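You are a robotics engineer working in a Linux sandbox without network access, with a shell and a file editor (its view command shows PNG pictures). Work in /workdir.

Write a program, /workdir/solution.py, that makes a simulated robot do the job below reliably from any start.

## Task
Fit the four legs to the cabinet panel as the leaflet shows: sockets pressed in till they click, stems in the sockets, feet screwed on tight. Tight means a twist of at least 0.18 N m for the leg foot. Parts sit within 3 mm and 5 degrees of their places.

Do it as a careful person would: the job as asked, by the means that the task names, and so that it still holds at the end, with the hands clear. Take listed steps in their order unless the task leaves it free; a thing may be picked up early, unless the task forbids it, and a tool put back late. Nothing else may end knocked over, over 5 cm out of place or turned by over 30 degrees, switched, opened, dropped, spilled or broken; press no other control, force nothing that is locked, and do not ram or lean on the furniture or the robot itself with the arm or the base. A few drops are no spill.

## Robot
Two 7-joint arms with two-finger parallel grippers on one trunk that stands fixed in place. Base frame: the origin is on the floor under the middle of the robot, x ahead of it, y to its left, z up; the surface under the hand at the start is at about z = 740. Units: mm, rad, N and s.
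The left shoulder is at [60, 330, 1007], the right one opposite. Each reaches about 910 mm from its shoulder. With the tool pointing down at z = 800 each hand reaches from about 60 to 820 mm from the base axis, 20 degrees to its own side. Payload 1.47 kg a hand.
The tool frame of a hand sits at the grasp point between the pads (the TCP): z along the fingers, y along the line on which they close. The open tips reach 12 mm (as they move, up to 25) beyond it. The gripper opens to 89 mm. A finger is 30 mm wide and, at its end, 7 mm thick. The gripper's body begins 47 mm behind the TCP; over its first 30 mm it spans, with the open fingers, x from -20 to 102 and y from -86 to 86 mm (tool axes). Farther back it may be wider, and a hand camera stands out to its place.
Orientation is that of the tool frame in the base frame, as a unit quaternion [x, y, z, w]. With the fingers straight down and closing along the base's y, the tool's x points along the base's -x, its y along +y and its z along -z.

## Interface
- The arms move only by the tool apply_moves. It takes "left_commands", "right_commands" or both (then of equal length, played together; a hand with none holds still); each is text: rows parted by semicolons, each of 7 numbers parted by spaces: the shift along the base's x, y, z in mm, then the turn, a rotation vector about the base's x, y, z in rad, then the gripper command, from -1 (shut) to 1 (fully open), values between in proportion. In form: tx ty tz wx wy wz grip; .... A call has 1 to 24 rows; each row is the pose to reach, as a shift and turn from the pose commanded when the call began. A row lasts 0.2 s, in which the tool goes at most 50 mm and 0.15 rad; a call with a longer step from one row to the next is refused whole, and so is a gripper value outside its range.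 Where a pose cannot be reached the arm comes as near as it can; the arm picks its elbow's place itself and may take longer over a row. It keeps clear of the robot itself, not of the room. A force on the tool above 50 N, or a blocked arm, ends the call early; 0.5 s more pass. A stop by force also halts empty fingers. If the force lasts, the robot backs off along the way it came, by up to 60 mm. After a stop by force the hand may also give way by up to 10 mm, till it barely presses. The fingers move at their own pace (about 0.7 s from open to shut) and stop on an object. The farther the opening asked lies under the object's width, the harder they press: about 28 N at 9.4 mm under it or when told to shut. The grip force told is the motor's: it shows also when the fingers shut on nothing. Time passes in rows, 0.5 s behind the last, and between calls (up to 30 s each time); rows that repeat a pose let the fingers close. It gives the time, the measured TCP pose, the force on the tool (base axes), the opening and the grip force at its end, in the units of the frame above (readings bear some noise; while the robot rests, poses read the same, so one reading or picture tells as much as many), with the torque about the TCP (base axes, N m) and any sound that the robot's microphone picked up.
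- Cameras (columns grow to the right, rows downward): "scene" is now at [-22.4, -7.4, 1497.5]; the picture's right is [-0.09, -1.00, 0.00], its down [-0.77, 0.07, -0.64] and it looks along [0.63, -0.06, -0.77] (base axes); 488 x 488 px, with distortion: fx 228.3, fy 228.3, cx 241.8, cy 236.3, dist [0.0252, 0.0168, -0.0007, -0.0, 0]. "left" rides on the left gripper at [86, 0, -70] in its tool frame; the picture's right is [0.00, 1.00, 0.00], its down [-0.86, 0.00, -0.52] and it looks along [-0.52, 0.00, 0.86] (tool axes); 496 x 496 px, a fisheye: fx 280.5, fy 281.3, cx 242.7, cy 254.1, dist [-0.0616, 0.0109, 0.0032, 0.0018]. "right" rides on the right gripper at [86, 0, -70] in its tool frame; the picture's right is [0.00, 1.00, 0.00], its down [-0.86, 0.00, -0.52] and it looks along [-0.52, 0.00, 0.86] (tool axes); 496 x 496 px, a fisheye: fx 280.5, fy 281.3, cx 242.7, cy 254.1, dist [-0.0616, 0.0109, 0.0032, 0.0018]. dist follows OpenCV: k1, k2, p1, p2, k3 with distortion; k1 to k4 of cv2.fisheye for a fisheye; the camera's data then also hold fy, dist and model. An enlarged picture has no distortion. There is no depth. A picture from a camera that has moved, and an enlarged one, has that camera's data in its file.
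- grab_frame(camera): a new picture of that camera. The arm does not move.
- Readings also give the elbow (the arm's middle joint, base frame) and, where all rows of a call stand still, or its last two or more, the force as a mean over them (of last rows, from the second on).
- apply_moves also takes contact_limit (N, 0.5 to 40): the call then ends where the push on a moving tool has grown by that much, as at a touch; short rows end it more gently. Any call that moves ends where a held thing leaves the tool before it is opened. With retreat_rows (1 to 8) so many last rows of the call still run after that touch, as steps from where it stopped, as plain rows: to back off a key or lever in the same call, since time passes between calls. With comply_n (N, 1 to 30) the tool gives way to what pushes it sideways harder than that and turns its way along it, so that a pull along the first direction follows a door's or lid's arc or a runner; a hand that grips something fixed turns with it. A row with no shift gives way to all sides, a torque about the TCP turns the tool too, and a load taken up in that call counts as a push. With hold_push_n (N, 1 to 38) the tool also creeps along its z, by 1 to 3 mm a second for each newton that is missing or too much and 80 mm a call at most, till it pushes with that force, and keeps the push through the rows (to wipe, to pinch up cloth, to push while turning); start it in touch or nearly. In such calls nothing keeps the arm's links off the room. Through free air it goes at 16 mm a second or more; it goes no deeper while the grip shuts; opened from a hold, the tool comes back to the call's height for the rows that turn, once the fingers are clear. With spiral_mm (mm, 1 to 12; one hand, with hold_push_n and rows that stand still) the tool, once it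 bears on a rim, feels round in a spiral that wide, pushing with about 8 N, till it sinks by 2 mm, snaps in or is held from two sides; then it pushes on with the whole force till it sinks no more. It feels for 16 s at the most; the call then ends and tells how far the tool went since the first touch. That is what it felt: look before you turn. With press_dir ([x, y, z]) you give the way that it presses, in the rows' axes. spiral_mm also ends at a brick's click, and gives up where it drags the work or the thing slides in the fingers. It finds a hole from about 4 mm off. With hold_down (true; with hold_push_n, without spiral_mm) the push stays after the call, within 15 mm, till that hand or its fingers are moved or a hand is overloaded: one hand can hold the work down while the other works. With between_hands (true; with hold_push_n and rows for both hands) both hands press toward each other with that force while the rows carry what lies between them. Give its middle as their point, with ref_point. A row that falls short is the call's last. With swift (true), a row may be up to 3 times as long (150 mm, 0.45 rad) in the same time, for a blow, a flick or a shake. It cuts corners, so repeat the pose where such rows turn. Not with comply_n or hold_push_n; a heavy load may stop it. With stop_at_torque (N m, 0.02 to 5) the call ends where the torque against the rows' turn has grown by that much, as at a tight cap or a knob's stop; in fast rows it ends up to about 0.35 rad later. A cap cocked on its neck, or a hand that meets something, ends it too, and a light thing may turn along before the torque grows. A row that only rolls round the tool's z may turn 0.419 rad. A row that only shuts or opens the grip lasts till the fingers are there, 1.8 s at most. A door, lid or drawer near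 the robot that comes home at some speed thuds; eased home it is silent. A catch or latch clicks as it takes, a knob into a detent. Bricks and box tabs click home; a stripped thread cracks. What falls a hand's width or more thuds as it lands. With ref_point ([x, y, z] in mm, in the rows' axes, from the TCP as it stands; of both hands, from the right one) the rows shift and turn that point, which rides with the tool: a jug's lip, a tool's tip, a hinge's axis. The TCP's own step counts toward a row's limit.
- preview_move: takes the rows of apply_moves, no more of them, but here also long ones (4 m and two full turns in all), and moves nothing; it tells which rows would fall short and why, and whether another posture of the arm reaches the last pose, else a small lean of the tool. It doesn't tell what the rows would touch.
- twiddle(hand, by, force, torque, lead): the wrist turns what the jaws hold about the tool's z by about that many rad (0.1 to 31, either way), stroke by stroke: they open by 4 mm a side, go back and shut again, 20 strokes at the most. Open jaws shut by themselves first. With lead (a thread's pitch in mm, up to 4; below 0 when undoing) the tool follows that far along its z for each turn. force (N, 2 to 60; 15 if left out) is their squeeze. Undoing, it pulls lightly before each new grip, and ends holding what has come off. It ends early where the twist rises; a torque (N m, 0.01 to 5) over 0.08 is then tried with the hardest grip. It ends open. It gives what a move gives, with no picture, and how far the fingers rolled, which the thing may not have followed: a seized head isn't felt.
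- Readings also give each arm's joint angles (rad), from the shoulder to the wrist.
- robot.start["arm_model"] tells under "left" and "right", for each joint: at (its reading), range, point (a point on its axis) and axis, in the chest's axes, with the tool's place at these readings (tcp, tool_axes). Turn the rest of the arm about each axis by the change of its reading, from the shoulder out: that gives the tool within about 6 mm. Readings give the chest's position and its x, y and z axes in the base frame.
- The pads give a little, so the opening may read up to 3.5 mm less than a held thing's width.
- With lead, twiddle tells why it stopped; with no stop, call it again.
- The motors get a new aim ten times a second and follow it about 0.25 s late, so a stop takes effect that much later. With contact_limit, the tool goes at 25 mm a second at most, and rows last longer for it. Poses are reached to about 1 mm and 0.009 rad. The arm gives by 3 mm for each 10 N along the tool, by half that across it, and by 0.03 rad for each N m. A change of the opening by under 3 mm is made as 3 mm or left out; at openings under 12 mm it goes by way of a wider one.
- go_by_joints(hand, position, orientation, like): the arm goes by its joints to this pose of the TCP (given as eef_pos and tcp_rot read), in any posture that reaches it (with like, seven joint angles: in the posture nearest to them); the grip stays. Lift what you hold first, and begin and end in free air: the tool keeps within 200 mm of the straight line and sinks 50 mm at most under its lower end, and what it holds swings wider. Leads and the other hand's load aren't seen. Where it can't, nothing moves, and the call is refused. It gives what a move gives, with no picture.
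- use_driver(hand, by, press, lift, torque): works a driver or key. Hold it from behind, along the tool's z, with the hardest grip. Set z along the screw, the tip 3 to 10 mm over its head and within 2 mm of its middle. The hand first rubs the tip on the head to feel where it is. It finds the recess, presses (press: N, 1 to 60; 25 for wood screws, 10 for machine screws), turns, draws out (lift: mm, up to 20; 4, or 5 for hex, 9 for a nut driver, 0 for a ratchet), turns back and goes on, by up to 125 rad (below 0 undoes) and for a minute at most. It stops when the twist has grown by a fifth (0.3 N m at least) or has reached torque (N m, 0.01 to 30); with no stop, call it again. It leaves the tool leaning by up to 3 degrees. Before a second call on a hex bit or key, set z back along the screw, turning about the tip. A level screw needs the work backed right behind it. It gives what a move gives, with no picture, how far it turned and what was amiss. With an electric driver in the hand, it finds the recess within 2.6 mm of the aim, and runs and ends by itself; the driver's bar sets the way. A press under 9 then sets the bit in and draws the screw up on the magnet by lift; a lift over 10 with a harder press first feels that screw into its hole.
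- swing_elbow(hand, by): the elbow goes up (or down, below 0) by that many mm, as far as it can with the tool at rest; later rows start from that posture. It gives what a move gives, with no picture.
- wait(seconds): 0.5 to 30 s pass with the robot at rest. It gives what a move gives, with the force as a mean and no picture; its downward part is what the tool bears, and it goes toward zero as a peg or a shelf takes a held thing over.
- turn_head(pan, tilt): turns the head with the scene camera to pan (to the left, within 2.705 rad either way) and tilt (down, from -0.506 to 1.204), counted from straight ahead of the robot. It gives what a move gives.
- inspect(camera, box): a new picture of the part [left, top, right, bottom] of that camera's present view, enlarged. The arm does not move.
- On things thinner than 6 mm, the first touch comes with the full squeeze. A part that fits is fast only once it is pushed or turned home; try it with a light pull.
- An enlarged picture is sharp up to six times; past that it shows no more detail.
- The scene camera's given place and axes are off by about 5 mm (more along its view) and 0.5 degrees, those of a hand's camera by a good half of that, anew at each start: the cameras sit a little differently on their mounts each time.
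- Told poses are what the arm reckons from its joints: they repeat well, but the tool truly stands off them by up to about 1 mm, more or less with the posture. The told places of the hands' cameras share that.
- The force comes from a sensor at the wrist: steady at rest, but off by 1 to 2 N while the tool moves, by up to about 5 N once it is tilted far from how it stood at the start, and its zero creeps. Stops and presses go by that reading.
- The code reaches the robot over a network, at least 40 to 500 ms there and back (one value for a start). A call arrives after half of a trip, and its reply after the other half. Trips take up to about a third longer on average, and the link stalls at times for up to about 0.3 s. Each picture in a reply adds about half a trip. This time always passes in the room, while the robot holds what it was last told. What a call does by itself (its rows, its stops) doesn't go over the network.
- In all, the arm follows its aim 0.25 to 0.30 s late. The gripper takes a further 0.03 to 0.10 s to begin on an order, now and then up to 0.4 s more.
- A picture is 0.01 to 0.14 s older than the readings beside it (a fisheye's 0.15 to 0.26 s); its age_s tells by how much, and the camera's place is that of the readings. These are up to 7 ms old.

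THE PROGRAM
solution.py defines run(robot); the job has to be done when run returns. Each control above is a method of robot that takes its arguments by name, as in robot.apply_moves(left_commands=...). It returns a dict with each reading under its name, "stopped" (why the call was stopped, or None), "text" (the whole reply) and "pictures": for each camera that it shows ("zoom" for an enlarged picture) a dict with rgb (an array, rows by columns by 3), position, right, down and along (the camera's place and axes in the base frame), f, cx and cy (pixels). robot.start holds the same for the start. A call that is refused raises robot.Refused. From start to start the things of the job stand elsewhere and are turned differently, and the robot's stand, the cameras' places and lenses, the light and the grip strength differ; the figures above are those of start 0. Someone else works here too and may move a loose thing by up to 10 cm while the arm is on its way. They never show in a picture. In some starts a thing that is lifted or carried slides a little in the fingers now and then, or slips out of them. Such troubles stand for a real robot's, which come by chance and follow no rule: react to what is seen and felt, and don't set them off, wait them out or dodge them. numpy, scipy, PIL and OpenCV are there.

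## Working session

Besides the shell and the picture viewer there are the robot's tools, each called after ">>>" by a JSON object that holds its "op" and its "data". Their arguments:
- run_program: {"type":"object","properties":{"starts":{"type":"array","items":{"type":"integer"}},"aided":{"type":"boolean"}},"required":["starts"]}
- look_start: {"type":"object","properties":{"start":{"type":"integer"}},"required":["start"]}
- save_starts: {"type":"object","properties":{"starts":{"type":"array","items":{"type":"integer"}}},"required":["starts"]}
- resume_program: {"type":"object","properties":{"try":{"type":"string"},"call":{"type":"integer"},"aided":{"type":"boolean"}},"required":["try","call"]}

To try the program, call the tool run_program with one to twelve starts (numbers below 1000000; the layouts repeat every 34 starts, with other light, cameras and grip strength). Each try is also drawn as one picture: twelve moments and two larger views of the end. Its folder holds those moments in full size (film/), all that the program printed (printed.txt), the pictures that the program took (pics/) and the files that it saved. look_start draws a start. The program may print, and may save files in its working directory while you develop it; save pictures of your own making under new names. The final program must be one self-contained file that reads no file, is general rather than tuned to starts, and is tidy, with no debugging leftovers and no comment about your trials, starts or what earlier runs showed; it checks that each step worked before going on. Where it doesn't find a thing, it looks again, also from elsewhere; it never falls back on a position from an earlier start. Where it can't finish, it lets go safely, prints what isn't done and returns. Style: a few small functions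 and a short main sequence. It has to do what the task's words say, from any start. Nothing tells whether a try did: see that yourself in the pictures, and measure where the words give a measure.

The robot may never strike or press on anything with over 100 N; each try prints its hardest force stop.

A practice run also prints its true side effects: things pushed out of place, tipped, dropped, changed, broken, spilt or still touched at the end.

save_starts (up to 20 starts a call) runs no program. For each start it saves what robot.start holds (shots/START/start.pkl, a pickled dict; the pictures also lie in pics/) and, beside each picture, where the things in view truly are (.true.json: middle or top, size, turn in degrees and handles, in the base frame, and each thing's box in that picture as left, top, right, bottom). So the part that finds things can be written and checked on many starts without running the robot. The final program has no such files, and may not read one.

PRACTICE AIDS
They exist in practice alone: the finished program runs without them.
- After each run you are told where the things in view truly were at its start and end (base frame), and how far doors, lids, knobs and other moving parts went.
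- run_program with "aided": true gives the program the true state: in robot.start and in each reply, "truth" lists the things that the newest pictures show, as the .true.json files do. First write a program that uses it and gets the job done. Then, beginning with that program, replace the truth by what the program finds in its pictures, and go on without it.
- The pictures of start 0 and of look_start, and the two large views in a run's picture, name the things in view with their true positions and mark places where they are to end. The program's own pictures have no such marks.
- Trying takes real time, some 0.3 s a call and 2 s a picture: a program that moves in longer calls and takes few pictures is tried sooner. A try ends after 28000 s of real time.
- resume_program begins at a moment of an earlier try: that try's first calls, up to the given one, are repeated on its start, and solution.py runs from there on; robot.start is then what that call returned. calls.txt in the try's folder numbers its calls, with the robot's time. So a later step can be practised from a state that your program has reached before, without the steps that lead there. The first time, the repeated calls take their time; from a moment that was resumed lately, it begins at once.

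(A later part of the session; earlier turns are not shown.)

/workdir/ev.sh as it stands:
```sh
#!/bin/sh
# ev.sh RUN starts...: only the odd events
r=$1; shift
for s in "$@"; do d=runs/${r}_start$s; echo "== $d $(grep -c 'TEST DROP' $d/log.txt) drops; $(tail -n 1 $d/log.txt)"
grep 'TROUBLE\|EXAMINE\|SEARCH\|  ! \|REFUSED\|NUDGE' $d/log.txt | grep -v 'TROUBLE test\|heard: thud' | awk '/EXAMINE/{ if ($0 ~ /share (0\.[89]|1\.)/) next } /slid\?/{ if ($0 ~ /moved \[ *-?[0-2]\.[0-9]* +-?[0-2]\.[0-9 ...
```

```bash
cd /workdir && sed -n 1,350p d_job.py
```

```text
# ---------------------------------------------------------------- what is known of the bench

class Bench:
    """The hands, and where each thing was last seen."""

    def __init__(self, robot):
        self.robot = robot
        self.hands = [Hand(robot, "left"), Hand(robot, "right")]
        self.scene = Camera(robot, "scene")
        self.eye = self.panel = None  # the poses of the scene camera and of the panel
        self.leaflet = None
        self.loose = []
        self.legs = [{} for _ in CORNERS]  # the parts fitted at each corner, by kind
        self.grips_tried = []

    @property
    def parts(self):
        return self.loose + [part for leg in self.legs for part in leg.values()]

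    @property
    def safe_height(self):
        """Where an empty hand passes over everything."""
        return max([TABLE + HEIGHT["stem"]] + [part.points[:, 2].max() for part in self.parts]) + 45

    def lacking(self, kind):
        return [corner for corner, leg in enumerate(self.legs) if kind not in leg]

    def seat(self, corner, kind):
        """Where a part of that kind belongs."""
        return self.panel @ frame(CORNERS[corner] + UP * SEAT[kind], about_z(np.pi / 2))

    def obstacles(self, but=None):
        things = [part.points for part in self.parts + [self.leaflet] if part is not but]
        return np.vstack(things + [place(self.panel, FIXTURE_EDGES)])

    def clearance(self, pose, boxes, obstacles):
        """The least room, up to 15 mm, round boxes that ride with the tool."""
        corners, points = np.vstack(boxes), local(pose, obstacles)
        points = points[((points > corners.min(0) - 15) & (points < corners.max(0) + 15)).all(1)]
        corners = local(self.panel, place(pose, corners))
        return min([corners[:, 2].min() + PANEL - TABLE] + [distance_to(solid, corners).min() for solid in (SLAB, BOARD)]
                   + [distance_to(each, points).min(initial=15) for each in boxes])

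    def park(self, but=None):
        for hand in self.hands:
            if hand is not but:
                hand.park()

    def travel(self, hand, goal):
        self.park(but=hand)
        hand.travel(goal, self.safe_height)

    def carry(self, hand, goal):
        """Takes the held part to a pose, as low as the things on the way allow, with room for it to slide."""
        obstacles, gap = self.obstacles(), hand.read("finger_gap")
        way, needed = [hand.pose] + hand.path(hand.pose, goal, 15), []
        for pose in way:
            boxes = hand.boxes(pose, gap, gap) + [bounds(np.vstack([body, body + UP * 7])) for body in hand.load.bodies]
            levels = np.arange(min(hand.pose[2, 3], goal[2, 3]), 1100, 4)
            clear = (z for z in levels if self.clearance(raised(pose, z - pose[2, 3]), boxes, obstacles) > 11)
            needed.append(next(clear, 1100))
        needed[0], needed[-1] = max(needed[0], way[0][2, 3]), max(needed[-1], goal[2, 3])
        rows_apart = np.abs(np.subtract.outer(range(len(way)), range(len(way))))
        heights = (needed - 14 * np.maximum(rows_apart - 1, 0)).max(1)
        rows = [hand.within_reach(raised(pose, z - pose[2, 3])) for pose, z in zip(way, heights)]
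        hand.follow(hand.path(hand.pose, rows[0], 20) + rows[1:] + hand.path(rows[-1], goal, 15))


def find_panel(bench):
    """Looks for the panel's holes round where the head points, then with the head turned; returns the picture that shows them."""
    pan, tilt = bench.robot.start["head pan, tilt"]
    for turned in (0, 0.4, -0.4):
        bench.robot.turn_head(pan=pan + turned, tilt=tilt)
        bench.eye = camera_pose(bench.robot.grab_frame(camera="scene")["pictures"]["scene"])
        ahead = bench.eye[:3, 3] + bench.eye[:3, 2] * ARM_LENGTH / bench.eye[0, 2]
        for x, y in ((0, 0), (0, 200), (0, -200), (120, 0), (-120, 0)):
            middle = np.array([ahead[0] + x, ahead[1] + y, PANEL])
            view = bench.scene.picture(bench.eye, middle + box([-180, -260, 0], [180, 260, 0]))
            bench.panel = panel_from(holes_in(view, middle, (200, 280), 0.8))
            if turned == 0 and DEV.get("blind"): bench.panel = None  # DEV
            if bench.panel is not None:
                return view
    raise Trouble("the panel was not found")


def calibrate_hand(bench, hand):
    """Views the nearer holes from four sides; returns the panel's pose as this hand finds it."""
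    own = place(bench.panel, CORNERS[CORNERS[:, 1] * hand.side > 0])
    middle, views = own.mean(0) - [40, 0, 0], []
    for around, height in ((1.0, 180), (2.4, 115), (3.8, 180), (5.2, 180)):
        axes = tool_axes(heading(middle - hand.shoulder) + hand.side * around)
        bench.travel(hand, hand.within_reach(frame(middle + UP * height, axes)))
        views.append(hand.look(np.vstack([box(corner - [30, 50, 0], corner + [30, 50, 0]) for corner in own])))
    return calibrate(hand.camera, views, bench.panel, 30, 0.35)


def take_bearings(bench):
    """Finds the panel, and how each of the three cameras truly sits."""
    bench.park()
    view = find_panel(bench)
    left, right = [calibrate_hand(bench, hand) for hand in bench.hands]
    bench.panel = frame((left + right)[:3, 3] / 2, about_z(heading((left + right)[:3, 0])))
    calibrate(bench.scene, [view], bench.panel, 0.01, 0.8)


def shows(bench, plan, evidence, part):
    """Whether a plan shows a part where it is thought to be."""
    others = [other for other in bench.parts if other is not part]
    seen, share = fit_outline([(plan, covers_of(plan, part.middle, bench.panel, others))], part, LEVEL)
    covered = np.mean(evidence[paint(plan, part.bodies)] > 0)
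    return share > 0.6 and covered > 0.7 and np.linalg.norm(seen.middle - part.middle) < 4


def at_corners(bench):
    """The next part of each leg as it would stand if it were let go over its place: all the way in, or just started."""
    return [Part(kind, raised(bench.seat(corner, kind), lift)) for corner, leg in enumerate(bench.legs)
            for kind in list(SEAT)[len(leg):len(leg) + 1] for lift in (0, DEPTH[kind] - 2)]


def go_over(bench, point, height, around=0.0):
    """Takes the nearer hand over a point to look down on it."""
    hand = min(bench.hands, key=lambda each: np.linalg.norm(point - each.shoulder))
    away = heading(point - hand.shoulder)
    back = about_z(away) @ [max(np.linalg.norm((point - hand.shoulder)[:2]) - 620, 20), 0, 0]
    hand.opening = 89
    bench.travel(hand, hand.within_reach(frame([*(point - back)[:2], height], tool_axes(away + np.pi + around))))
    return hand


def examine(bench, guess):
    """Views the place of a guessed part from three sides and adds the part that lies there; tells whether there is one."""
    point, sights, plans = guess.middle, [], []
    for around in (-1.4, 0, 1.4):
        hand = go_over(bench, point, max(bench.safe_height, point[2] + 110) + 25, around)
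        view = hand.look(bounds(point[None], [85, 85, 20]))
        sights.append((view, hand.covers + covers_of(view, point, bench.panel, bench.parts)))
        plans.append(mosaic([hand.look(bounds(point[None], [210, 210, 0]))], bench.panel))
        plans[-1].image = plastic_in(plans[-1], bench.panel, bench.leaflet, bench.parts) * ~paint(plans[-1], hand.covers, 2)
    guesses = [guess] + [part for part in at_corners(bench) if np.linalg.norm(part.middle - point) < 80]
    kinds = {guess.kind, *missing_kinds(bench.parts)}
    best = max(pose_from(sights, plans, kind, point, [part for part in guesses if part.kind == kind]) for kind in kinds)
    log_examine(bench, sights, plans, point, best)  # DEV
    if best.share < 0.55 or best.score < (900 if best.share < 0.8 else 350):
        return False
    bench.loose.append(best.part.straightened() if best.part.upright else best.part)
    return True


def add_parts(bench, plan, blanks):
    """Examines the places where a plan shows plastic that is not accounted for; blanks are those that held nothing."""
    most = len(blanks) + 3
    while missing_kinds(bench.parts) and len(blanks) < most:
        evidence = plastic_in(plan, bench.panel, bench.leaflet, bench.loose)
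        guesses = [part for part in at_corners(bench) if shows(bench, plan, evidence, part)]
        guesses += [find.part for find in find_parts(plan, bench.panel, bench.leaflet, bench.parts, 0.35)]
        guesses = [part for part in guesses if all(np.linalg.norm(part.middle - blank) > 30 for blank in blanks)]
        if not guesses:
            return
        if not examine(bench, guesses[0]):
            blanks.append(guesses[0].middle)


def survey(bench):
    """Finds the leaflet and the loose parts with the scene camera, and what that does not show with the hands' cameras."""
    bench.park()
    thirds = [place(bench.panel, box([-215, y - 220, -30], [340, y + 220, 70])) for y in (-410, 0, 410)]
    plan, blanks = mosaic([bench.scene.picture(bench.eye, third) for third in thirds], bench.panel), []
    if not bench.leaflet:
        bench.leaflet = find_leaflet(plan, bench.panel)
        finds = find_parts(plan, bench.panel, bench.leaflet, [], 0.6)
        bench.loose = [find.part for find in finds if find.part.upright and find.share > 0.8]
    evidence = plastic_in(plan, bench.panel, bench.leaflet)
    bench.loose = [part for part in bench.loose if shows(bench, plan, evidence, part)]
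    log_survey(bench, plan)  # DEV
    add_parts(bench, plan, blanks)
    for x, y in product((90, -100), (0, -330, 330)):
        if missing_kinds(bench.parts):
            middle = place(bench.panel, [x, y, -30])
            hand = go_over(bench, middle, TABLE + 310)
            plan = mosaic([hand.look(middle + box([-140, -240, 0], [150, 240, 0]))], bench.panel)
            plan.image[paint(plan, hand.covers, 6)] = WOOD
            log_search(bench, plan)  # DEV
            add_parts(bench, plan, blanks)


# ---------------------------------------------------------------- choosing a move

Grip = namedtuple("Grip", "pose gap opening")  # the tool's pose, and the width between the fingers when shut and open
SECTIONS = {  # the heights at which a part can be gripped, with its widths there
    "socket": [(22, 42), (13, 46), (13, 72)],
    "stem": [(65, 34), (50, 34)],
    "foot": [(24, 52), (9, 36), (4, 36)],
}
FITTING_BITE = {"socket": 4, "stem": 19, "foot": 18}  # how far the tips pass the first section when a part is taken to be fitted


def ways_to_set_down(load, gap):
    """The tool's pitches at which a held part meets a level surface before the hand does, each with the part's tilt.

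    The least tilt comes first; a stem that cannot be stood up is laid flat.
    """
    upright = np.arctan2(load.pose[0, 2], -load.pose[2, 2])
    tilts = np.array((0, 0.12, np.pi / 2, np.pi) if load.kind == "stem" else np.arange(0, 3.2, 0.1))
    pitches = upright - np.copysign(tilts, upright)
    ups = np.array([np.sin(pitches), 0 * pitches, -np.cos(pitches)])
    room = (np.vstack(fingers(gap, gap) + BODY) @ ups).min(0) - (np.vstack(load.bodies) @ ups).min(0)
    return np.c_[pitches, tilts][(room > 1) & (np.abs(pitches) < 1.35)]


def cost_of_setting_down(load, gap):
    """Least where a part is left upright; more where it takes a second move to stand it up, most where it stays upside down."""
    return min((np.interp(tilt, (0, 0.12, 0.35, 1.35, 1.6, 3.2), (0, 2, 20, 26, 40, 70)) + 25 * max(pitch - 1.05, 0)
                for pitch, tilt in ways_to_set_down(load, gap)[:4]), default=100)


def grips_on(part, for_fitting):
    """Grips across a part's axis, each with what speaks against it. To be fitted, a part is taken along its axis."""
    kind, yaws = part.kind, np.arange(24) * np.pi / 12
    if kind == "socket":
        yaws = yaws[6::12] if for_fitting else yaws[::3]
    elif not part.upright:
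        yaws += heading(part.pose[2, :2])
    holds = [(SECTIONS[kind][0], FITTING_BITE[kind])] if for_fitting else list(product(SECTIONS[kind], (18, 12, 8, 4)))
    for yaw, pitch in product(yaws, [0] if for_fitting else np.arange(-28, 28) * np.pi / 28):
        axes = part.pose[:3, :3] @ tool_axes(yaw, pitch)
        for (height, gap), bite in holds if axes[2, 2] < -0.6 and abs(axes[2, 1]) < 0.5 else ():
            pose = frame(place(part.pose, UP * height) - axes[:, 2] * (tip_reach(gap) - bite), axes)
            awkward = 8 * np.arccos(min(-axes[2, 2], 1)) + 3 * abs(pitch) + 10 * abs(axes[2, 1])
            loose = 0.2 * abs((height - HEIGHT[kind] / 2) * np.sin(pitch)) - 0.5 * bite
            later = cost_of_setting_down(Part(kind, np.linalg.inv(pose) @ part.pose), gap)
            for spare in (22, 9):
                yield Grip(pose, gap, min(gap + spare, 89)), awkward + loose + later - 0.25 * spare


def closes_on(grip, points):
    """Whether the fingers meet a part at the width meant, with the hand's body clear of it."""
    points = local(grip.pose, points)
    between = points[(np.abs(points[:, 0]) < 16) & (points[:, 2] < tip_reach(grip.gap) + 1.5), 1]
    return abs(2 * np.abs(between).max(initial=0) - grip.gap) < 2 and min(distance_to(body, points).min() for body in BODY) > 4


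def backed_off(pose):
    return pose @ frame(-UP * 54)


def best_grip(bench, hand, part, for_fitting, least_room=1.5):
    """The cost of the best grip that is in reach and has room, and that grip; or None. One tried before costs more."""
    obstacles, own, best = bench.obstacles(but=part), part.points, None
    options = [(fault + hand.strain(grip.pose), grip) for grip, fault in grips_on(part, for_fitting)]
    for fault, grip in sorted(options, key=lambda option: option[0]):
        if best and fault > best[0]:
            break
        stops = (grip.pose, backed_off(grip.pose))
        if hand.reaches(grip.pose) and closes_on(grip, own):
            room = min(bench.clearance(stop, hand.boxes(grip.pose, grip.gap, grip.opening), obstacles) for stop in stops)
            repeats = sum(np.abs((grip.pose - other) * [25, 25, 25, 1]).max() < 8 for other in bench.grips_tried)
            cost = fault + 8 - min(room, 8) + 5 * repeats
            if room > least_room and (not best or cost < best[0]):
                best = cost, grip
    return best


def corners_for(bench, hand, kind):
    """The corners lacking that kind which a hand can work at; first those that the other one is farthest from."""
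    def slacks(corner):
        pose = frame(bench.seat(corner, "foot")[:3, 3] + UP * 45, tool_axes(0))
        return hand.slack(pose), max(each.slack(pose) for each in bench.hands if each is not hand)

    corners = [corner for corner in bench.lacking(kind) if slacks(corner)[0] > min(slacks(corner)[1], 20)]
    return sorted(corners, key=lambda corner: slacks(corner)[1])


def gets_shut_in(bench, part, kind):
    """Whether a part beside the panel would be left without a roomy grip once the legs have their parts of a kind."""
    later = copy(bench)
    later.loose = [part]
    later.legs = [{**leg, kind: Part(kind, bench.seat(corner, kind))} for corner, leg in enumerate(bench.legs)]
    return 10 < beyond_panel(bench.panel, part.middle) < 100 and not any(
        best_grip(later, hand, part, for_fitting, 5) for for_fitting, hand in product((True, False), bench.hands))


def choose_move(bench, kind):
    """The hand and the part to go on with, and whether it can fit that part at once.

    Parts that the growing legs would shut in are brought out first, and those on the panel come next.
    Where none of the kind can be gripped, a neighbour is moved out of the way.
    """
    parts = [part for part in bench.loose if part.kind == kind]
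    cramped = [part for part in bench.loose if gets_shut_in(bench, part, kind)]
    on_panel = [part for part in parts if beyond_panel(bench.panel, part.middle) < 10]
    neighbours = [other for other in bench.loose
                  if other.kind != kind and any(np.linalg.norm(other.middle - part.middle) < 100 for part in parts)]
    for group, for_fitting in [(cramped, False), *product((on_panel, parts), (True, False)), (neighbours, False)]:
        pairs = [(hand, part) for hand, part in product(bench.hands, group)
                 if not for_fitting or (part.upright and corners_for(bench, hand, kind))]
        moves = [(hand, part, best[0] + beyond_panel(bench.panel, part.middle) / 30)
                 for hand, part in pairs if (best := best_grip(bench, hand, part, for_fitting))]
        if moves:
            choices = [hand for hand, _, _ in moves].count
            hand, part, _ = min(moves, key=lambda move: (choices(move[0]) if for_fitting else 0, move[2]))
            return hand, part, for_fitting
    raise Trouble(f"no {kind} can be gripped" if parts else f"no further {kind} was found")


def free_spots(bench, hand, taker):
    """Level places to set a part down on, the best first: roomy, near, and within reach of the hand that takes it next."""
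    others = np.array([part.middle for part in bench.loose] + list(place(bench.panel, CORNERS)))[:, :2]
    spots = []
    for x, y in product(range(-120, 121, 20), range(-500, 501, 20)):
        spot = place(bench.panel, [x, y, 0])
        edge, room = beyond_panel(bench.panel, spot), np.linalg.norm(others - spot[:2], axis=1).min()
        spot[2] = level_at(bench.panel, spot)
        giving, taking = (each.slack(frame(spot + UP * 130, tool_axes(0))) for each in (hand, taker))
        if not -45 < edge < 80 and room > 65 and taking > 20:
            way = np.linalg.norm(spot - hand.pose[:3, 3])
            spots.append((min(room, 110) + min(giving, 20) / 2 + min(taking, 40) / 2 - abs(x) / 5 - way / 12, spot))
    return [spot for _, spot in sorted(spots, key=lambda each: -each[0])]


def poses_on(hand, spot, pitch, tilt):
    """The poses in reach that rest the held part on a spot, the easiest on the wrist first; a tilted part must stay in reach."""
    poses = []
    for yaw in np.arange(24) * np.pi / 12:
        axes = tool_axes(yaw, pitch)
        pose = frame(spot - [*(axes @ hand.load.middle)[:2], (np.vstack(hand.load.bodies) @ axes[2]).min()], axes)
        stays_in_reach = tilt < 0.3 or hand.reaches(frame(pose[:3, 3], tool_axes(yaw)))
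        if hand.reaches(pose) and hand.slack(backed_off(pose)) > 0 and stays_in_reach:
            poses.append(pose)
    return sorted(poses, key=lambda pose: abs(hand.roll_at(pose)) + abs(hand.roll_at(pose) - hand.roll))


def resting_pose(bench, hand):
    """A pose of the tool that sets the held part down on a free spot: upright, or else turned so that it can be gripped again."""
    kind, obstacles = hand.load.kind, bench.obstacles()
    for least_room, (pitch, tilt) in product((8, 1), ways_to_set_down(hand.load, hand.grasp.gap)):
        takers = [each for each in [hand, *bench.hands] if corners_for(bench, each, kind) and tilt < 0.3]
        for spot in free_spots(bench, hand, (takers + [hand])[0])[:60]:
            for pose in poses_on(hand, spot, pitch, tilt):
                boxes = hand.boxes(pose, hand.grasp.gap, hand.grasp.opening)
                if all(bench.clearance(raised(stop, 8), boxes, obstacles) > least_room for stop in (pose, backed_off(pose))):
                    return pose
    raise Trouble(f"there is no free spot to set the {kind} down")


# ---------------------------------------------------------------- taking and setting down

def look_closely(bench, hand, part):
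    """Measures a loose part's pose anew with the hand's camera."""
```

```bash
cd /workdir && sed -n 350,680p d_job.py
```

```text
    """Measures a loose part's pose anew with the hand's camera."""
    view = hand.look(bounds(part.points, [25, 25, 0]))
    sights = [(view, hand.covers + covers_of(view, part.middle, bench.panel, bench.parts))]
    guesses = [Part(part.kind, frame(shift) @ part.pose) for shift in [(0, 0, 0), *prism(ring(8, 4), 0)]]
    seen = best_fit(sights, guesses, LEVEL, 6)
    log_fit("loose", sights, part, seen)  # DEV
    if seen.share < 0.65:
        raise Trouble(f"the {part.kind} is not as it was")
    part.pose = seen.part.pose


def pick_up(bench, hand, part, for_fitting):
    """Goes over a part, measures it, grips it, and checks the width between the fingers."""
    first = best_grip(bench, hand, part, for_fitting)[1]
    hand.opening = 89
    try:
        bench.travel(hand, hand.lifted(raised(backed_off(first.pose), 46), bench.safe_height - 30))
        bench.loose.remove(part)
        look_closely(bench, hand, part)
        best = best_grip(bench, hand, part, for_fitting)
    finally:
        bench.grips_tried.append(first.pose)
    if not best:
        raise Trouble(f"there is no room to grip the {part.kind}")
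    hand.grasp = grip = best[1]
    log_grip(hand, part, grip)  # DEV
    hand.opening = grip.opening
    hand.move(hand.within_reach(frame(hand.pose[:3, 3], grip.pose[:3, :3])), backed_off(grip.pose))
    if not hand.creep(grip.pose):
        raise Trouble(f"the fingers met something on their way to the {part.kind}")
    hand.grip(0)
    show(hand, "gripped")  # DEV
    if not hand.holding or not -6 < hand.read("finger_gap") - grip.gap < 4:
        raise Trouble(f"the grip missed the {part.kind}")
    hand.load = Part(part.kind, np.linalg.inv(hand.pose) @ part.pose)


def slides_of(load):
    """The ways in which a held part may have slid and swung between the pads."""
    swings = (-0.15, 0, 0.15) if abs(load.pose[2, 2]) > 0.95 else (-0.8, -0.5, -0.2, 0, 0.2, 0.5, 0.8)
    slides = product(range(-24, 25, 8), np.arange(-3, 27 + HEIGHT[load.kind] * abs(load.pose[2, 2]) / 4, 9), swings)
    return [frame([x, 0, 12], turn([0, swing, 0])) @ frame(UP * (z - 12)) @ load.pose for x, z, swing in slides]


def check_hold(hand):
    if not hand.holding:
        raise Trouble(f"the {hand.load.kind} has slipped out of the fingers")


def view_load(hand):
    """A picture of the held part, with room for it to have slid."""
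    return hand.look(np.vstack([place(hand.pose, hand.load.points + slide) for slide in box([-15, -8, -4], [15, 8, 45])]))


def measure_load(hand, view):
    """Measures how the held part lies in the fingers; tells whether that is still straight enough to fit it."""
    check_hold(hand)
    sights, held, axes = [(view, hand.covers)], hand.held, hand.pose[:3, :3]
    seen = best_fit(sights, [held], [2, 2, 2, 0, 0, 0.1], 3, axes)
    log_fit("held", sights, held, seen, hand)  # DEV
    if seen.share < 0.87:
        guesses = [Part(held.kind, hand.pose @ slide) for slide in slides_of(hand.load)]
        slid = best_fit(sights, guesses, [6, 3, 6, 0.07, 0.15, 0.1], 5, axes)
        log_fit("slid?", sights, held, slid, hand)  # DEV
        seen = slid if slid > seen and slid.share > seen.share + 0.1 else seen
    if seen.share > 0.6:
        hand.load.pose = np.linalg.inv(hand.pose) @ seen.part.pose
    return seen.share > 0.6 and np.hypot(*hand.load.pose[:2, 3]) < 4 and hand.load.pose[2, 2] < -np.cos(0.04)


def let_go(hand):
    """Opens the fingers and draws them back, clear of the part."""
    hand.grip(hand.grasp.opening)
    hand.load = hand.grasp = None
    hand.move(hand.within_reach(backed_off(hand.pose)), hand.within_reach(raised(backed_off(hand.pose), 16)))


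def lower(bench, hand):
    """Lowers the held part until it bears on what is under it, lets go, and notes how it has come to rest."""
    for _ in range(4):
        stopped = not hand.play([raised(hand.pose, -step) for step in range(2, 83, 2)], contact_limit=2.5)
        part, level = hand.held, level_at(bench.panel, hand.held.middle)
        log("   lowered to", part.points[:, 2].min() - level)  # DEV
        if part.points[:, 2].min() < level + 5 or not hand.holding:
            break
    if not stopped or not hand.holding:
        raise Trouble(f"the {part.kind} did not come to stand")
    let_go(hand)
    if part.pose[2, 2] > 0.98:
        part = part.straightened()
        part.pose[2, 3] = level
        bench.loose.append(part)
    elif not examine(bench, part):
        raise Trouble(f"the {part.kind} has rolled away")


def set_down(bench, hand):
    """Takes the held part over a free spot, again if it is found to have swung in the fingers, and lowers it."""
    for _ in range(3):
        axis = hand.load.pose[:3, 2]
        bench.carry(hand, raised(resting_pose(bench, hand), 55))
        measure_load(hand, view_load(hand))
        if hand.load.pose[:3, 2] @ axis > np.cos(0.07):
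            break
    lower(bench, hand)


# ---------------------------------------------------------------- fitting

STARTING_PUSH = {"socket": 10, "stem": 8, "foot": 5}
TIGHT = 0.255  # the twist for a foot: the 0.18 N m asked, and room for the sensor's error


def measure_seat(bench, hand, view, corner):
    """The pose that the held part is to have, from the holes or the part below it, which counts as lacking if it is gone."""
    kind = hand.load.kind
    seat = bench.seat(corner, kind)
    if kind == "socket":
        spots, numbers = match_holes(holes_in(view, place(bench.panel, CORNERS[corner]), (30, 50), 0.2), bench.panel)
        found, shift = len(numbers) >= 2, (spots - place(bench.panel, HOLES[numbers])).sum(0) / max(len(numbers), 1)
        log("   holes", numbers, shift)  # DEV
    else:
        *deeper, below = bench.legs[corner].values()
        sights = [(view, hand.covers + hand.held.bodies + [part.bodies[1] for part in deeper])]
        seen, share = fit_outline(sights, below, [3, 3, 0, 0, 0, 0], 4)
        log_fit("seat", sights, below, Find(0, share, seen))  # DEV
        found, shift = share > 0.55, (seen.pose - seat)[:3, 3] * [1, 1, 0]
        if not found:
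            del bench.legs[corner][below.kind]
    if not found:
        raise Trouble(f"the place for the {kind} was not seen")
    return frame(shift) @ seat


def tool_over(hand, seat):
    """The pose of the tool, fingers down, that puts the held part at its seat with the wrist well within its range."""
    yaw = heading(seat[:3, 3] - hand.shoulder) + np.pi
    yaw += wrap(heading(seat[:3, 0]) - heading(tool_axes(yaw) @ hand.load.pose[:3, 0]), SYMMETRY[hand.load.kind])
    return frame(seat[:3, 3] - tool_axes(yaw) @ hand.load.pose[:3, 3], tool_axes(yaw))


def line_up(bench, hand, corner):
    """Brings the held part to just over its place, or into touch with it; returns its pose when fitted."""
    kind = hand.load.kind
    seat = bench.seat(corner, kind)
    bench.carry(hand, hand.within_reach(raised(tool_over(hand, seat), DEPTH[kind] + 50)))
    round_seat = place(seat, box([-42, -30, -SEAT[kind] * 0.4], [42, 30, DEPTH[kind]]))
    view = hand.look(np.vstack([bounds(hand.held.points, [8, 8, 0]), round_seat]))
    if not measure_load(hand, view):
        raise Trouble(f"the {kind} has slid in the fingers")
    seat = measure_seat(bench, hand, view, corner)
    goal = raised(tool_over(hand, seat), DEPTH[kind] + 3)
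    hand.move(hand.within_reach(raised(goal, 12)))
    hand.creep(goal)
    show(hand, "lined up")  # DEV
    check_hold(hand)
    return seat


def proud(hand, seat):
    """How far the held part stands above its seat."""
    return (hand.held.pose - seat)[2, 3]


def start_in(hand, seat):
    """Lowers the held part into its place with a light push, and feels round if it bears on the rim.

    A foot that is still straight stays where it bears: it may have caught the thread, and would pull the stem out.
    """
    kind = hand.load.kind
    force, on_rim = STARTING_PUSH[kind], DEPTH[kind] - 0.7
    hand.press(force, 2.6)
    log("   started", proud(hand, seat))  # DEV
    if proud(hand, seat) > on_rim:
        hand.press(force + 2, 1, spiral_mm=3)
    check_hold(hand)
    if proud(hand, seat) > on_rim and not (kind == "foot" and measure_load(hand, view_load(hand))):
        hand.move(hand.within_reach(raised(hand.pose, 35)), step=10)
        raise Trouble(f"the {kind} did not go in")


def press_socket(hand, seat):
    """Presses harder and harder until the socket clicks."""
    for force in (18, 28, 38):
        if "snap" not in hand.reading["text"]:
            hand.press(force, 3)
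    clicked = "snap" in hand.reading["text"]
    hand.press(1, 2.4)
    return "pressed in till it clicked" if clicked else "pressed in, with no click heard"


def insert_stem(hand, seat):
    """Pushes the stem to the bottom of its socket."""
    for force in (20, 34):
        if proud(hand, seat) > 1.5:
            hand.press(force, 2.4)
    hand.press(1, 1.6)
    return "pushed into its socket"


def regrip(hand):
    """Lets go of the foot, turns the wrist back and takes the foot again."""
    hand.press(1, 0.8)
    hand.grip(hand.grasp.gap + 14)
    hand.spin(-2.85 - hand.roll, 0.41)
    hand.grip(0)
    check_hold(hand)


def tighten(hand, zero):
    """Turns on in small steps until the twist, read at rest, shows the foot to be tight; returns the last twist."""
    for _ in range(14):
        hand.spin(0.035, 0.1)
        show(hand, "tighten")  # DEV
        twist = hand.read("moment")[2] - zero
        if twist > TIGHT:
            break
    return twist


def screw_foot(hand, seat):
    """Screws the foot down stroke by stroke, under a light push, until it is tight."""
    zero = hand.read("moment")[2]
    for _ in range(14):
        if hand.roll > 2.0:
            regrip(hand)
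        turned_freely = hand.spin(min(2.6 - hand.roll, 5.7), 0.24, hold_push_n=4, stop_at_torque=0.11)
        if not turned_freely and (twist := tighten(hand, zero)) > TIGHT:
            return f"screwed on with {twist:.2f} N m"
    raise Trouble("the foot did not come tight")


def sits_home(bench, hand, part):
    """Whether the hand's camera shows a fitted part at the height of its seat."""
    view = hand.look(bounds(part.points, [15, 15, 0]))
    sights, guesses = [(view, hand.covers)], [Part(part.kind, raised(part.pose, lift)) for lift in (0, 5, 12)]
    seen = best_fit(sights, guesses, [2, 0.7, 8, 0, 0, 0], 4, about_z(heading(view.pose[:3, 0])))
    log_fit("home?", sights, part, seen)  # DEV
    return seen.share > 0.5 and abs((seen.part.pose - part.pose)[2, 3]) < 2.5


def fit(bench, hand):
    """Fits the held part: where it stands if it is started at a corner already, or else at the next corner of this hand."""
    kind = hand.load.kind
    offsets = {corner: (hand.held.pose - bench.seat(corner, kind))[:3, 3] for corner in bench.lacking(kind)}
    started = [corner for corner, offset in offsets.items() if np.hypot(*offset[:2]) < 3 and offset[2] < DEPTH[kind] - 1.5]
    corner = (started + corners_for(bench, hand, kind))[0]
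    seat = frame(offsets[corner] * [1, 1, 0]) @ bench.seat(corner, kind) if started else line_up(bench, hand, corner)
    start_in(hand, seat)
    try:
        outcome = {"socket": press_socket, "stem": insert_stem, "foot": screw_foot}[kind](hand, seat)
        log("   proud", proud(hand, seat))  # DEV
    finally:
        let_go(hand)
    if not sits_home(bench, hand, Part(kind, seat)):
        raise Trouble(f"the {kind} did not go home")
    bench.legs[corner][kind] = Part(kind, seat)
    print(f"Leg {corner + 1}: {kind} {outcome}.")


def move_one(bench, kind):
    """Fits one more part of a kind, or sets one down so that it can be fitted: more upright, or in reach of the other hand."""
    hand, part, for_fitting = choose_move(bench, kind)
    log("MOVE", hand.name, part.kind, part.middle, "fit" if for_fitting else "relay")  # DEV
    pick_up(bench, hand, part, for_fitting)
    if for_fitting:
        fit(bench, hand)
    else:
        set_down(bench, hand)


def free_hands(bench, put=set_down):
    """After a trouble: sets down a part that is still held, and opens the fingers."""
    for hand in bench.hands:
        if hand.load and hand.holding:
            measure_load(hand, view_load(hand))
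            put(bench, hand)
        elif hand.grasp:
            let_go(hand)


def fit_kind(bench, kind):
    """Looks at the bench anew and fits the parts of a kind that are lacking."""
    free_hands(bench)
    survey(bench)
    for _ in range(16):
        move_one(bench, kind)
        if not bench.lacking(kind):
            return
    raise Trouble(f"a {kind} could not be brought to its place")


def fit_all(bench):
    """Works through the kinds in their order, and gives up only when a trouble keeps coming back with no part gained."""
    setbacks = []
    while kinds := [kind for kind in SEAT if bench.lacking(kind)]:
        try:
            fit_kind(bench, kinds[0])
        except Trouble as trouble:
            log("TROUBLE", trouble)  # DEV
            setbacks.append((str(trouble), sum(map(len, bench.legs))))
            if setbacks.count(setbacks[-1]) > 5 or len(setbacks) > 30:
                raise
            print(f"Trying again: {trouble}.")


def withdraw(bench):
    """Sets down whatever is held, if need be right where the hand is, and takes both hands clear."""
    for put in (set_down, lower, lower):
        try:
            free_hands(bench, put)
            return bench.park()
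        except Trouble as trouble:
            print(f"The hands are not clear yet: {trouble}.")


def run(robot):
    bench = Bench(robot)
    try:
        take_bearings(bench)
        fit_all(bench)
    except Trouble as trouble:
        print(f"Not done: {trouble}. Still to fit:", ", ".join(f"{len(bench.lacking(kind))} x {kind}" for kind in SEAT))
    finally:
        withdraw(bench)
    log_end(bench)  # DEV
```

```bash
cd /workdir && N=25 ./ev.sh 029 22 25 23 24 28 59
```

```text
== runs/029_start22 0 drops; [506 1042s] END 963 s real fitted 12
[51 99s] TROUBLE the socket has slid in the fingers
== runs/029_start25 0 drops; [698 1400s] END 1286 s real fitted 12
[65 133s] TROUBLE the socket has slid in the fingers
[211 420s]   ! slid? 29 stem [688.  290.3 873. ] moved [ -3.4   0.7 -21.6] tilt 0.5 share 0.94 score 13.1 err [ 1.  -0.7  1. ] true tilt 0
[292 576s]   ! slid? 44 stem [615.9  90.2 853.7] moved [  0.8  -0.1 -21.6] tilt 0.1 share 0.98 score 11.0 err [-0.1  0.2  0.7] true tilt 0
[383 760s] TROUBLE the grip missed the foot
[540 1088s]   ! play 23  l [594.3, -91.2, 828.0] ypr [128.3   1.1  -0.4] roll 0.24 F [-0.5, -0.4, -0.1] M [0.03, -0.1, 0.0] gap 40.1 0.2 ['stopped in row 9 (left hand): the he
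[540 1088s] TROUBLE the left hand was stopped: stopped in row 9 (left hand): the held thing left the tool; the commanded pose is now the measured one
[569 1142s]   ! play 8  r [657.8, -185.5, 854.8] ypr [146.2 -35.5  -2.6] roll 0.80 F [0.9, -0.9, -0.1] M [0.09, 0.12, -0.03] gap 58.1 0.0 ['right hand out of reach, approached
[569 1142s] TROUBLE the right hand fell short of its aim
== runs/029_start23 0 drops; [564 1478s] END 1288 s real fitted 12
[280 692s]   ! play 24  l [495.7, -160.3, 888.2] ypr [127.7  -0.4   0. ] roll 0.07 F [-0.2, 0.5, -0.7] M [-0.08, -0.03, 0.0] gap 0.0 17.6 ['stopped in row 10 (left hand): the 
[280 692s] TROUBLE the left hand was stopped: stopped in row 10 (left hand): the held thing left the tool; the commanded pose is now the measured one
[317 783s]   ! slid? 44 foot [690.9 188.9 935.5] moved [-0.2 -0.1 -4.9] tilt 0.5 share 0.97 score 10.3 err [-0.1 -0.1  0.5] true tilt 1
== runs/029_start24 0 drops; [500 1075s] END 978 s real fitted 12
[389 824s]   ! slid? 48 foot [541.6 289.3 934.1] moved [ 1.2 -1.  -6.2] tilt 1.0 share 1.00 score 11.3 err [ 0.6 -0.7  1.1] true tilt 0
== runs/029_start28 0 drops; [635 1320s] END 1244 s real fitted 12
[89 165s]   ! play 24  l [457.5, 299.6, 829.8] ypr [147.4   0.1  -0.1] roll 0.49 F [-0.2, 0.0, 0.0] M [0.01, -0.03, 0.02] gap 0.0 21.4 ['stopped in row 5 (left hand): the held
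[89 165s] TROUBLE the left hand was stopped: stopped in row 5 (left hand): the held thing left the tool; the commanded pose is now the measured one
[141 269s]   ! play 24  l [519.2, 461.2, 801.1] ypr [-151.8   -0.    -0.4] roll -0.14 F [0.1, -0.2, -0.3] M [0.0, 0.01, 0.0] gap 0.0 17.3 ['stopped in row 12 (left hand): the 
[141 269s] TROUBLE the left hand was stopped: stopped in row 12 (left hand): the held thing left the tool; the commanded pose is now the measured one
[203 393s]   ! slid? 23 stem [688.  292.4 873.8] moved [ -1.8   1.  -20.7] tilt 0.4 share 1.00 score 11.3 err [-0.   1.4 -0.2] true tilt 0
[424 860s] TROUBLE there is no room to grip the foot
[508 1042s]   ! play 24  r [562.2, 68.7, 946.0] ypr [-93.5   0.4  -0.1] roll -0.87 F [0.3, -1.3, 0.5] M [0.19, 0.04, -0.01] gap 0.0 20.6 ['stopped in row 20 (right hand): the 
[508 1042s] TROUBLE the right hand was stopped: stopped in row 20 (right hand): the held thing left the tool; the commanded pose is now the measured one
== runs/029_start59 0 drops; [572 1207s] END 1119 s real fitted 12
[65 138s] TROUBLE the socket has slid in the fingers
```

```bash
cd /workdir && for s in 22 25 59; do echo "=== $s"; grep -n -B12 -A10 'socket has slid' runs/029_start$s/log.txt | cut -c1-220; done
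```

```text
=== 22
1-[18 29s] calibrate left [6, 6, 6, 6] [ 0.4 -2.5  3. ] [-0.4 -0.  -0.1] [615.3  50.1 770. ] rms 0.05
2-[34 58s] calibrate right [6, 6, 6, 6] [ 2.1 -1.3 -3.4] [0.5 0.1 0.1] [614.4  51.  770. ] rms 0.09
3-[34 58s] calibrate scene [12] [1.6 0.  1.5] [-0.3 -0.   0.1] [614.9  50.6 770. ] rms 0.06
4-[39 65s] SURVEY 1 loose 12 all 12 | unknown: 
5-[39 65s] MOVE right socket [450.1 144.1 757.5] fit
6-[43 83s]    loose 2 socket [450.4 144.6 757.5] moved [0.3 0.5 0. ] tilt 0.0 share 0.78 score 10.5 err [ 0.4  0.6 -0.5] true tilt 5
7-[43 83s]    grip lean 0 slope -0 pitch 0 roll -1.6 gap 42/64 slack 110 tips at [ 0. -0. 18.]
8-[45 88s]   . play 7 {'contact_limit': 8} r [450.1, 144.8, 781.9] ypr [-39.6   0.2   0.2] roll -1.54 F [0.0, -0.3, 0.1] M [0.05, 0.01, 0.0] gap 64.1 0.1 
9-[47 90s]   . gripped r [450.4, 144.8, 781.7] ypr [-39.9  -0.3  -0. ] roll -1.53 F [0.1, 0.0, 0.2] M [0.02, -0.01, -0.01] gap 38.4 28.2 
10-[51 99s]    held 3 socket [691.2 -89.2 839.3] moved [1.3 0.5 1.8] tilt 0.5 share 0.77 score 7.7 err [1.2 0.8 1.3] true tilt 5
11-[51 99s]   ! slid? 4 socket [689.5 -90.  837.7] moved [-0.4 -0.3  0.2] tilt 5.1 share 0.99 score 15.8 err [-0.5 -0.  -0.3] true tilt 5
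12:[51 99s] TROUBLE the socket has slid in the fingers
13-[53 105s]    held 5 socket [689.5 -90.  837.7] moved [ 0. -0. -0.] tilt 5.1 share 0.99 score 16.4 err [-0.5 -0.  -0.3] true tilt 5
14-[56 109s]    held 6 socket [615.8  -9.1 842.5] moved [0.3 0.2 0.2] tilt 0.3 share 1.00 score 16.8 err [-0.2 -0.1 -0.5] true tilt 1
15-[57 115s]   . play 24 {'contact_limit': 2.5} r [613.5, -9.6, 817.9] ypr [-149.7    4.9   -0.1] roll -0.18 F [0.1, -0.3, -0.2] M [0.04, 0.02, 0.0] gap 38.4 27.8 
16-[58 116s]   . play 17 {'contact_limit': 2.5} r [614.4, -9.6, 811.3] ypr [-149.7    4.9   -0.1] roll -0.18 F [0.0, -0.5, 0.6] M [0.05, 0.04, 0.0] gap 38.4 28.3 ['stopped in row 6 (right hand): the force on the tool cha
17-[58 116s]    lowered to 0.02
18-[65 124s] SURVEY 7 loose 12 all 12 | unknown: 
19-[65 124s] MOVE right socket [616.2  -8.7 787.5] fit
20-[69 133s]    loose 8 socket [615.6  -8.  787.5] moved [-0.6  0.7 -0. ] tilt 0.0 share 0.96 score 17.8 err [-0.4  1.   0.5] true tilt 0
21-[69 133s]    grip lean 0 slope 0 pitch 0 roll -0.0 gap 42/64 slack 80 tips at [-0. -0. 18.]
22-[71 138s]   . play 7 {'contact_limit': 8} r [615.6, -8.3, 811.3] ypr [-149.6   -0.1   -0.3] roll 0.00 F [0.0, -0.5, -0.1] M [0.09, 0.0, -0.01] gap 63.6 0.0 
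=== 25
1-[18 28s] calibrate left [6, 6, 6, 6] [-1.4 -0.4  0.7] [-0.  -0.3 -0.2] [615.5 149.5 770. ] rms 0.08
2-[34 57s] calibrate right [6, 6, 6, 6] [ 1.8  1.1 -1.2] [-0.2  0.3  0.1] [616.2 150.4 770. ] rms 0.06
3-[34 57s] calibrate scene [12] [ 2.6 -1.1 -2.6] [ 0.1  0.3 -0.2] [615.9 149.9 770. ] rms 0.05
4-[39 64s] SURVEY 1 loose 11 all 11 | unknown: [('soc', [650.0, 401.0, 758.0], 5)]
5-[55 95s] EXAMINE 2 socket [650.1 400.5 758.1] moved [5.2 4.2 0.6] tilt 5.5 share 0.99 score 7832 err [ 0.1 -0.5  0.1] true tilt 5
6-[55 95s] MOVE left socket [457.1 351.4 757.5] fit
7-[58 118s]    loose 3 socket [456.  351.5 757.5] moved [-1.1  0.1  0. ] tilt 0.0 share 0.84 score 9.7 err [-0.  -0.5 -0.5] true tilt 4
8-[58 118s]    grip lean 0 slope -0 pitch 0 roll 0.5 gap 42/64 slack 328 tips at [-0.  0. 18.]
9-[60 124s]   . play 7 {'contact_limit': 8} l [456.2, 351.6, 781.4] ypr [155.9   0.1  -0.2] roll 0.50 F [-0.1, -0.4, -0.1] M [0.05, 0.0, -0.01] gap 63.9 0.0 
10-[62 126s]   . gripped l [456.1, 351.6, 781.5] ypr [155.4  -0.3   0.1] roll 0.51 F [-0.2, -0.1, -0.2] M [0.01, -0.01, -0.01] gap 38.4 27.7 
11-[65 133s]    held 4 socket [689.1 290.5 836.4] moved [-1.4  0.5 -1.1] tilt 0.7 share 0.81 score 7.5 err [-0.9  0.5 -1.6] true tilt 5
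12-[65 133s]   ! slid? 5 socket [690.6 289.8 838. ] moved [ 0.2 -0.2  0.5] tilt 4.6 share 1.00 score 15.1 err [ 0.6 -0.2 -0. ] true tilt 5
13:[65 133s] TROUBLE the socket has slid in the fingers
14-[67 138s]    held 6 socket [690.7 289.8 838. ] moved [ 0. -0.  0.] tilt 4.6 share 1.00 score 16.5 err [ 0.7 -0.2  0. ] true tilt 5
15-[70 143s]    held 7 socket [616.2 209.5 843.4] moved [ 0.1 -0.2 -0. ] tilt 1.4 share 0.99 score 16.3 err [ 0.2 -0.5 -0.6] true tilt 1
16-[71 148s]   . play 24 {'contact_limit': 2.5} l [617.5, 209.5, 818.2] ypr [165.1  -4.    0.1] roll 0.08 F [-0.3, -0.1, -0.4] M [0.0, -0.03, -0.01] gap 38.4 27.7 
17-[72 150s]   . play 17 {'contact_limit': 2.5} l [617.7, 209.7, 811.2] ypr [165.1  -4.    0.1] roll 0.08 F [0.1, 0.0, 0.3] M [0.01, 0.01, -0.01] gap 38.4 27.8 ['stopped in row 6 (left hand): the force on the tool change
18-[72 150s]    lowered to -0.0
19-[79 157s] SURVEY 8 loose 12 all 12 | unknown: 
20-[79 157s] MOVE left socket [616.4 209.5 787.5] fit
21-[83 164s]    loose 9 socket [616.5 209.5 787.5] moved [ 0.1 -0.  -0. ] tilt 0.0 share 0.99 score 19.9 err [ 0.5 -0.5  0.5] true tilt 0
22-[83 164s]    grip lean 0 slope 0 pitch 0 roll 0.0 gap 42/64 slack 153 tips at [ 0.  0. 18.]
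23-[85 169s]   . play 7 {'contact_limit': 8} l [616.5, 209.9, 811.6] ypr [164.9   0.    0.2] roll 0.00 F [-0.2, 0.2, -0.1] M [-0.02, -0.01, -0.01] gap 63.6 0.1 
=== 59
1-[18 31s] calibrate left [6, 6, 6, 6] [-0.8 -3.7 -1.3] [0.2 0.1 0.1] [615.1 149.8 770. ] rms 0.06
2-[34 60s] calibrate right [6, 6, 6, 6] [-2.  -1.8  2.2] [-0.2 -0.2 -0.1] [612.6 150.6 770. ] rms 0.08
3-[34 60s] calibrate scene [12] [ 2.3  1.2 -5.7] [-0.2 -0.2 -0.2] [613.9 150.2 770. ] rms 0.06
4-[39 68s] SURVEY 1 loose 11 all 11 | unknown: [('soc', [650.0, 401.0, 758.0], 5)]
5-[55 102s] EXAMINE 2 socket [650.3 400.6 758. ] moved [ 2.8 -1.4  0.5] tilt 5.4 share 0.94 score 8439 err [ 0.3 -0.4  0. ] true tilt 5
6-[55 102s] MOVE left socket [454.1 351.  757.5] fit
7-[58 124s]    loose 3 socket [456.3 352.2 757.5] moved [2.2 1.2 0. ] tilt 0.0 share 0.85 score 9.3 err [ 0.3  0.2 -0.5] true tilt 4
8-[58 124s]    grip lean 0 slope -0 pitch -0 roll 0.5 gap 42/64 slack 327 tips at [ 0.  0. 18.]
9-[60 129s]   . play 7 {'contact_limit': 8} l [456.4, 351.7, 781.8] ypr [155.3   0.1  -0. ] roll 0.51 F [0.2, -0.6, 0.2] M [0.1, 0.03, 0.0] gap 63.9 0.0 
10-[62 131s]   . gripped l [456.6, 352.4, 781.5] ypr [155.4   0.    0. ] roll 0.52 F [-0.1, -0.7, 0.1] M [0.09, -0.03, 0.0] gap 38.4 27.7 
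11-[65 138s]    held 4 socket [687.3 291.  836.4] moved [-0.5  0.6 -1.1] tilt 0.2 share 0.78 score 8.5 err [-1.7 -1.  -1.6] true tilt 4
12-[65 138s]   ! slid? 5 socket [689.  291.2 838. ] moved [1.2 0.9 0.5] tilt 3.7 share 1.00 score 16.4 err [-0.  -0.8  0. ] true tilt 4
13:[65 138s] TROUBLE the socket has slid in the fingers
14-[67 144s]    held 6 socket [688.9 291.2 838. ] moved [-0.  -0.1  0. ] tilt 3.7 share 1.00 score 17.6 err [-0.1 -0.8  0. ] true tilt 4
15-[70 149s]    held 7 socket [614.1 210.4 842.7] moved [-0.2  0.4  0.1] tilt 1.2 share 1.00 score 17.9 err [ 0.1 -0.6 -0.3] true tilt 1
16-[71 154s]   . play 24 {'contact_limit': 2.5} l [614.4, 208.9, 818.3] ypr [164.9  -3.7   0. ] roll 0.08 F [0.1, -0.5, -0.5] M [0.08, 0.01, 0.0] gap 38.4 27.3 
17-[72 156s]   . play 17 {'contact_limit': 2.5} l [614.7, 209.1, 811.2] ypr [164.9  -3.6   0. ] roll 0.08 F [0.0, -0.3, 0.5] M [0.06, 0.0, -0.01] gap 38.4 27.9 ['stopped in row 6 (left hand): the force on the tool change
18-[72 156s]    lowered to 0.12
19-[79 164s] SURVEY 8 loose 12 all 12 | unknown: 
20-[79 164s] MOVE left socket [614.1 210.  787.5] fit
21-[83 172s]    loose 9 socket [614.3 209.6 787.5] moved [ 0.1 -0.5 -0. ] tilt 0.0 share 0.99 score 19.9 err [ 0.3 -0.4  0.5] true tilt 0
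22-[83 172s]    grip lean 0 slope 0 pitch 0 roll 0.1 gap 42/64 slack 155 tips at [-0.  0. 18.]
23-[85 177s]   . play 7 {'contact_limit': 8} l [615.1, 210.3, 811.6] ypr [164.9   0.2  -0. ] roll 0.01 F [0.4, -0.3, -0.3] M [0.05, 0.05, 0.0] gap 63.7 0.0 
```

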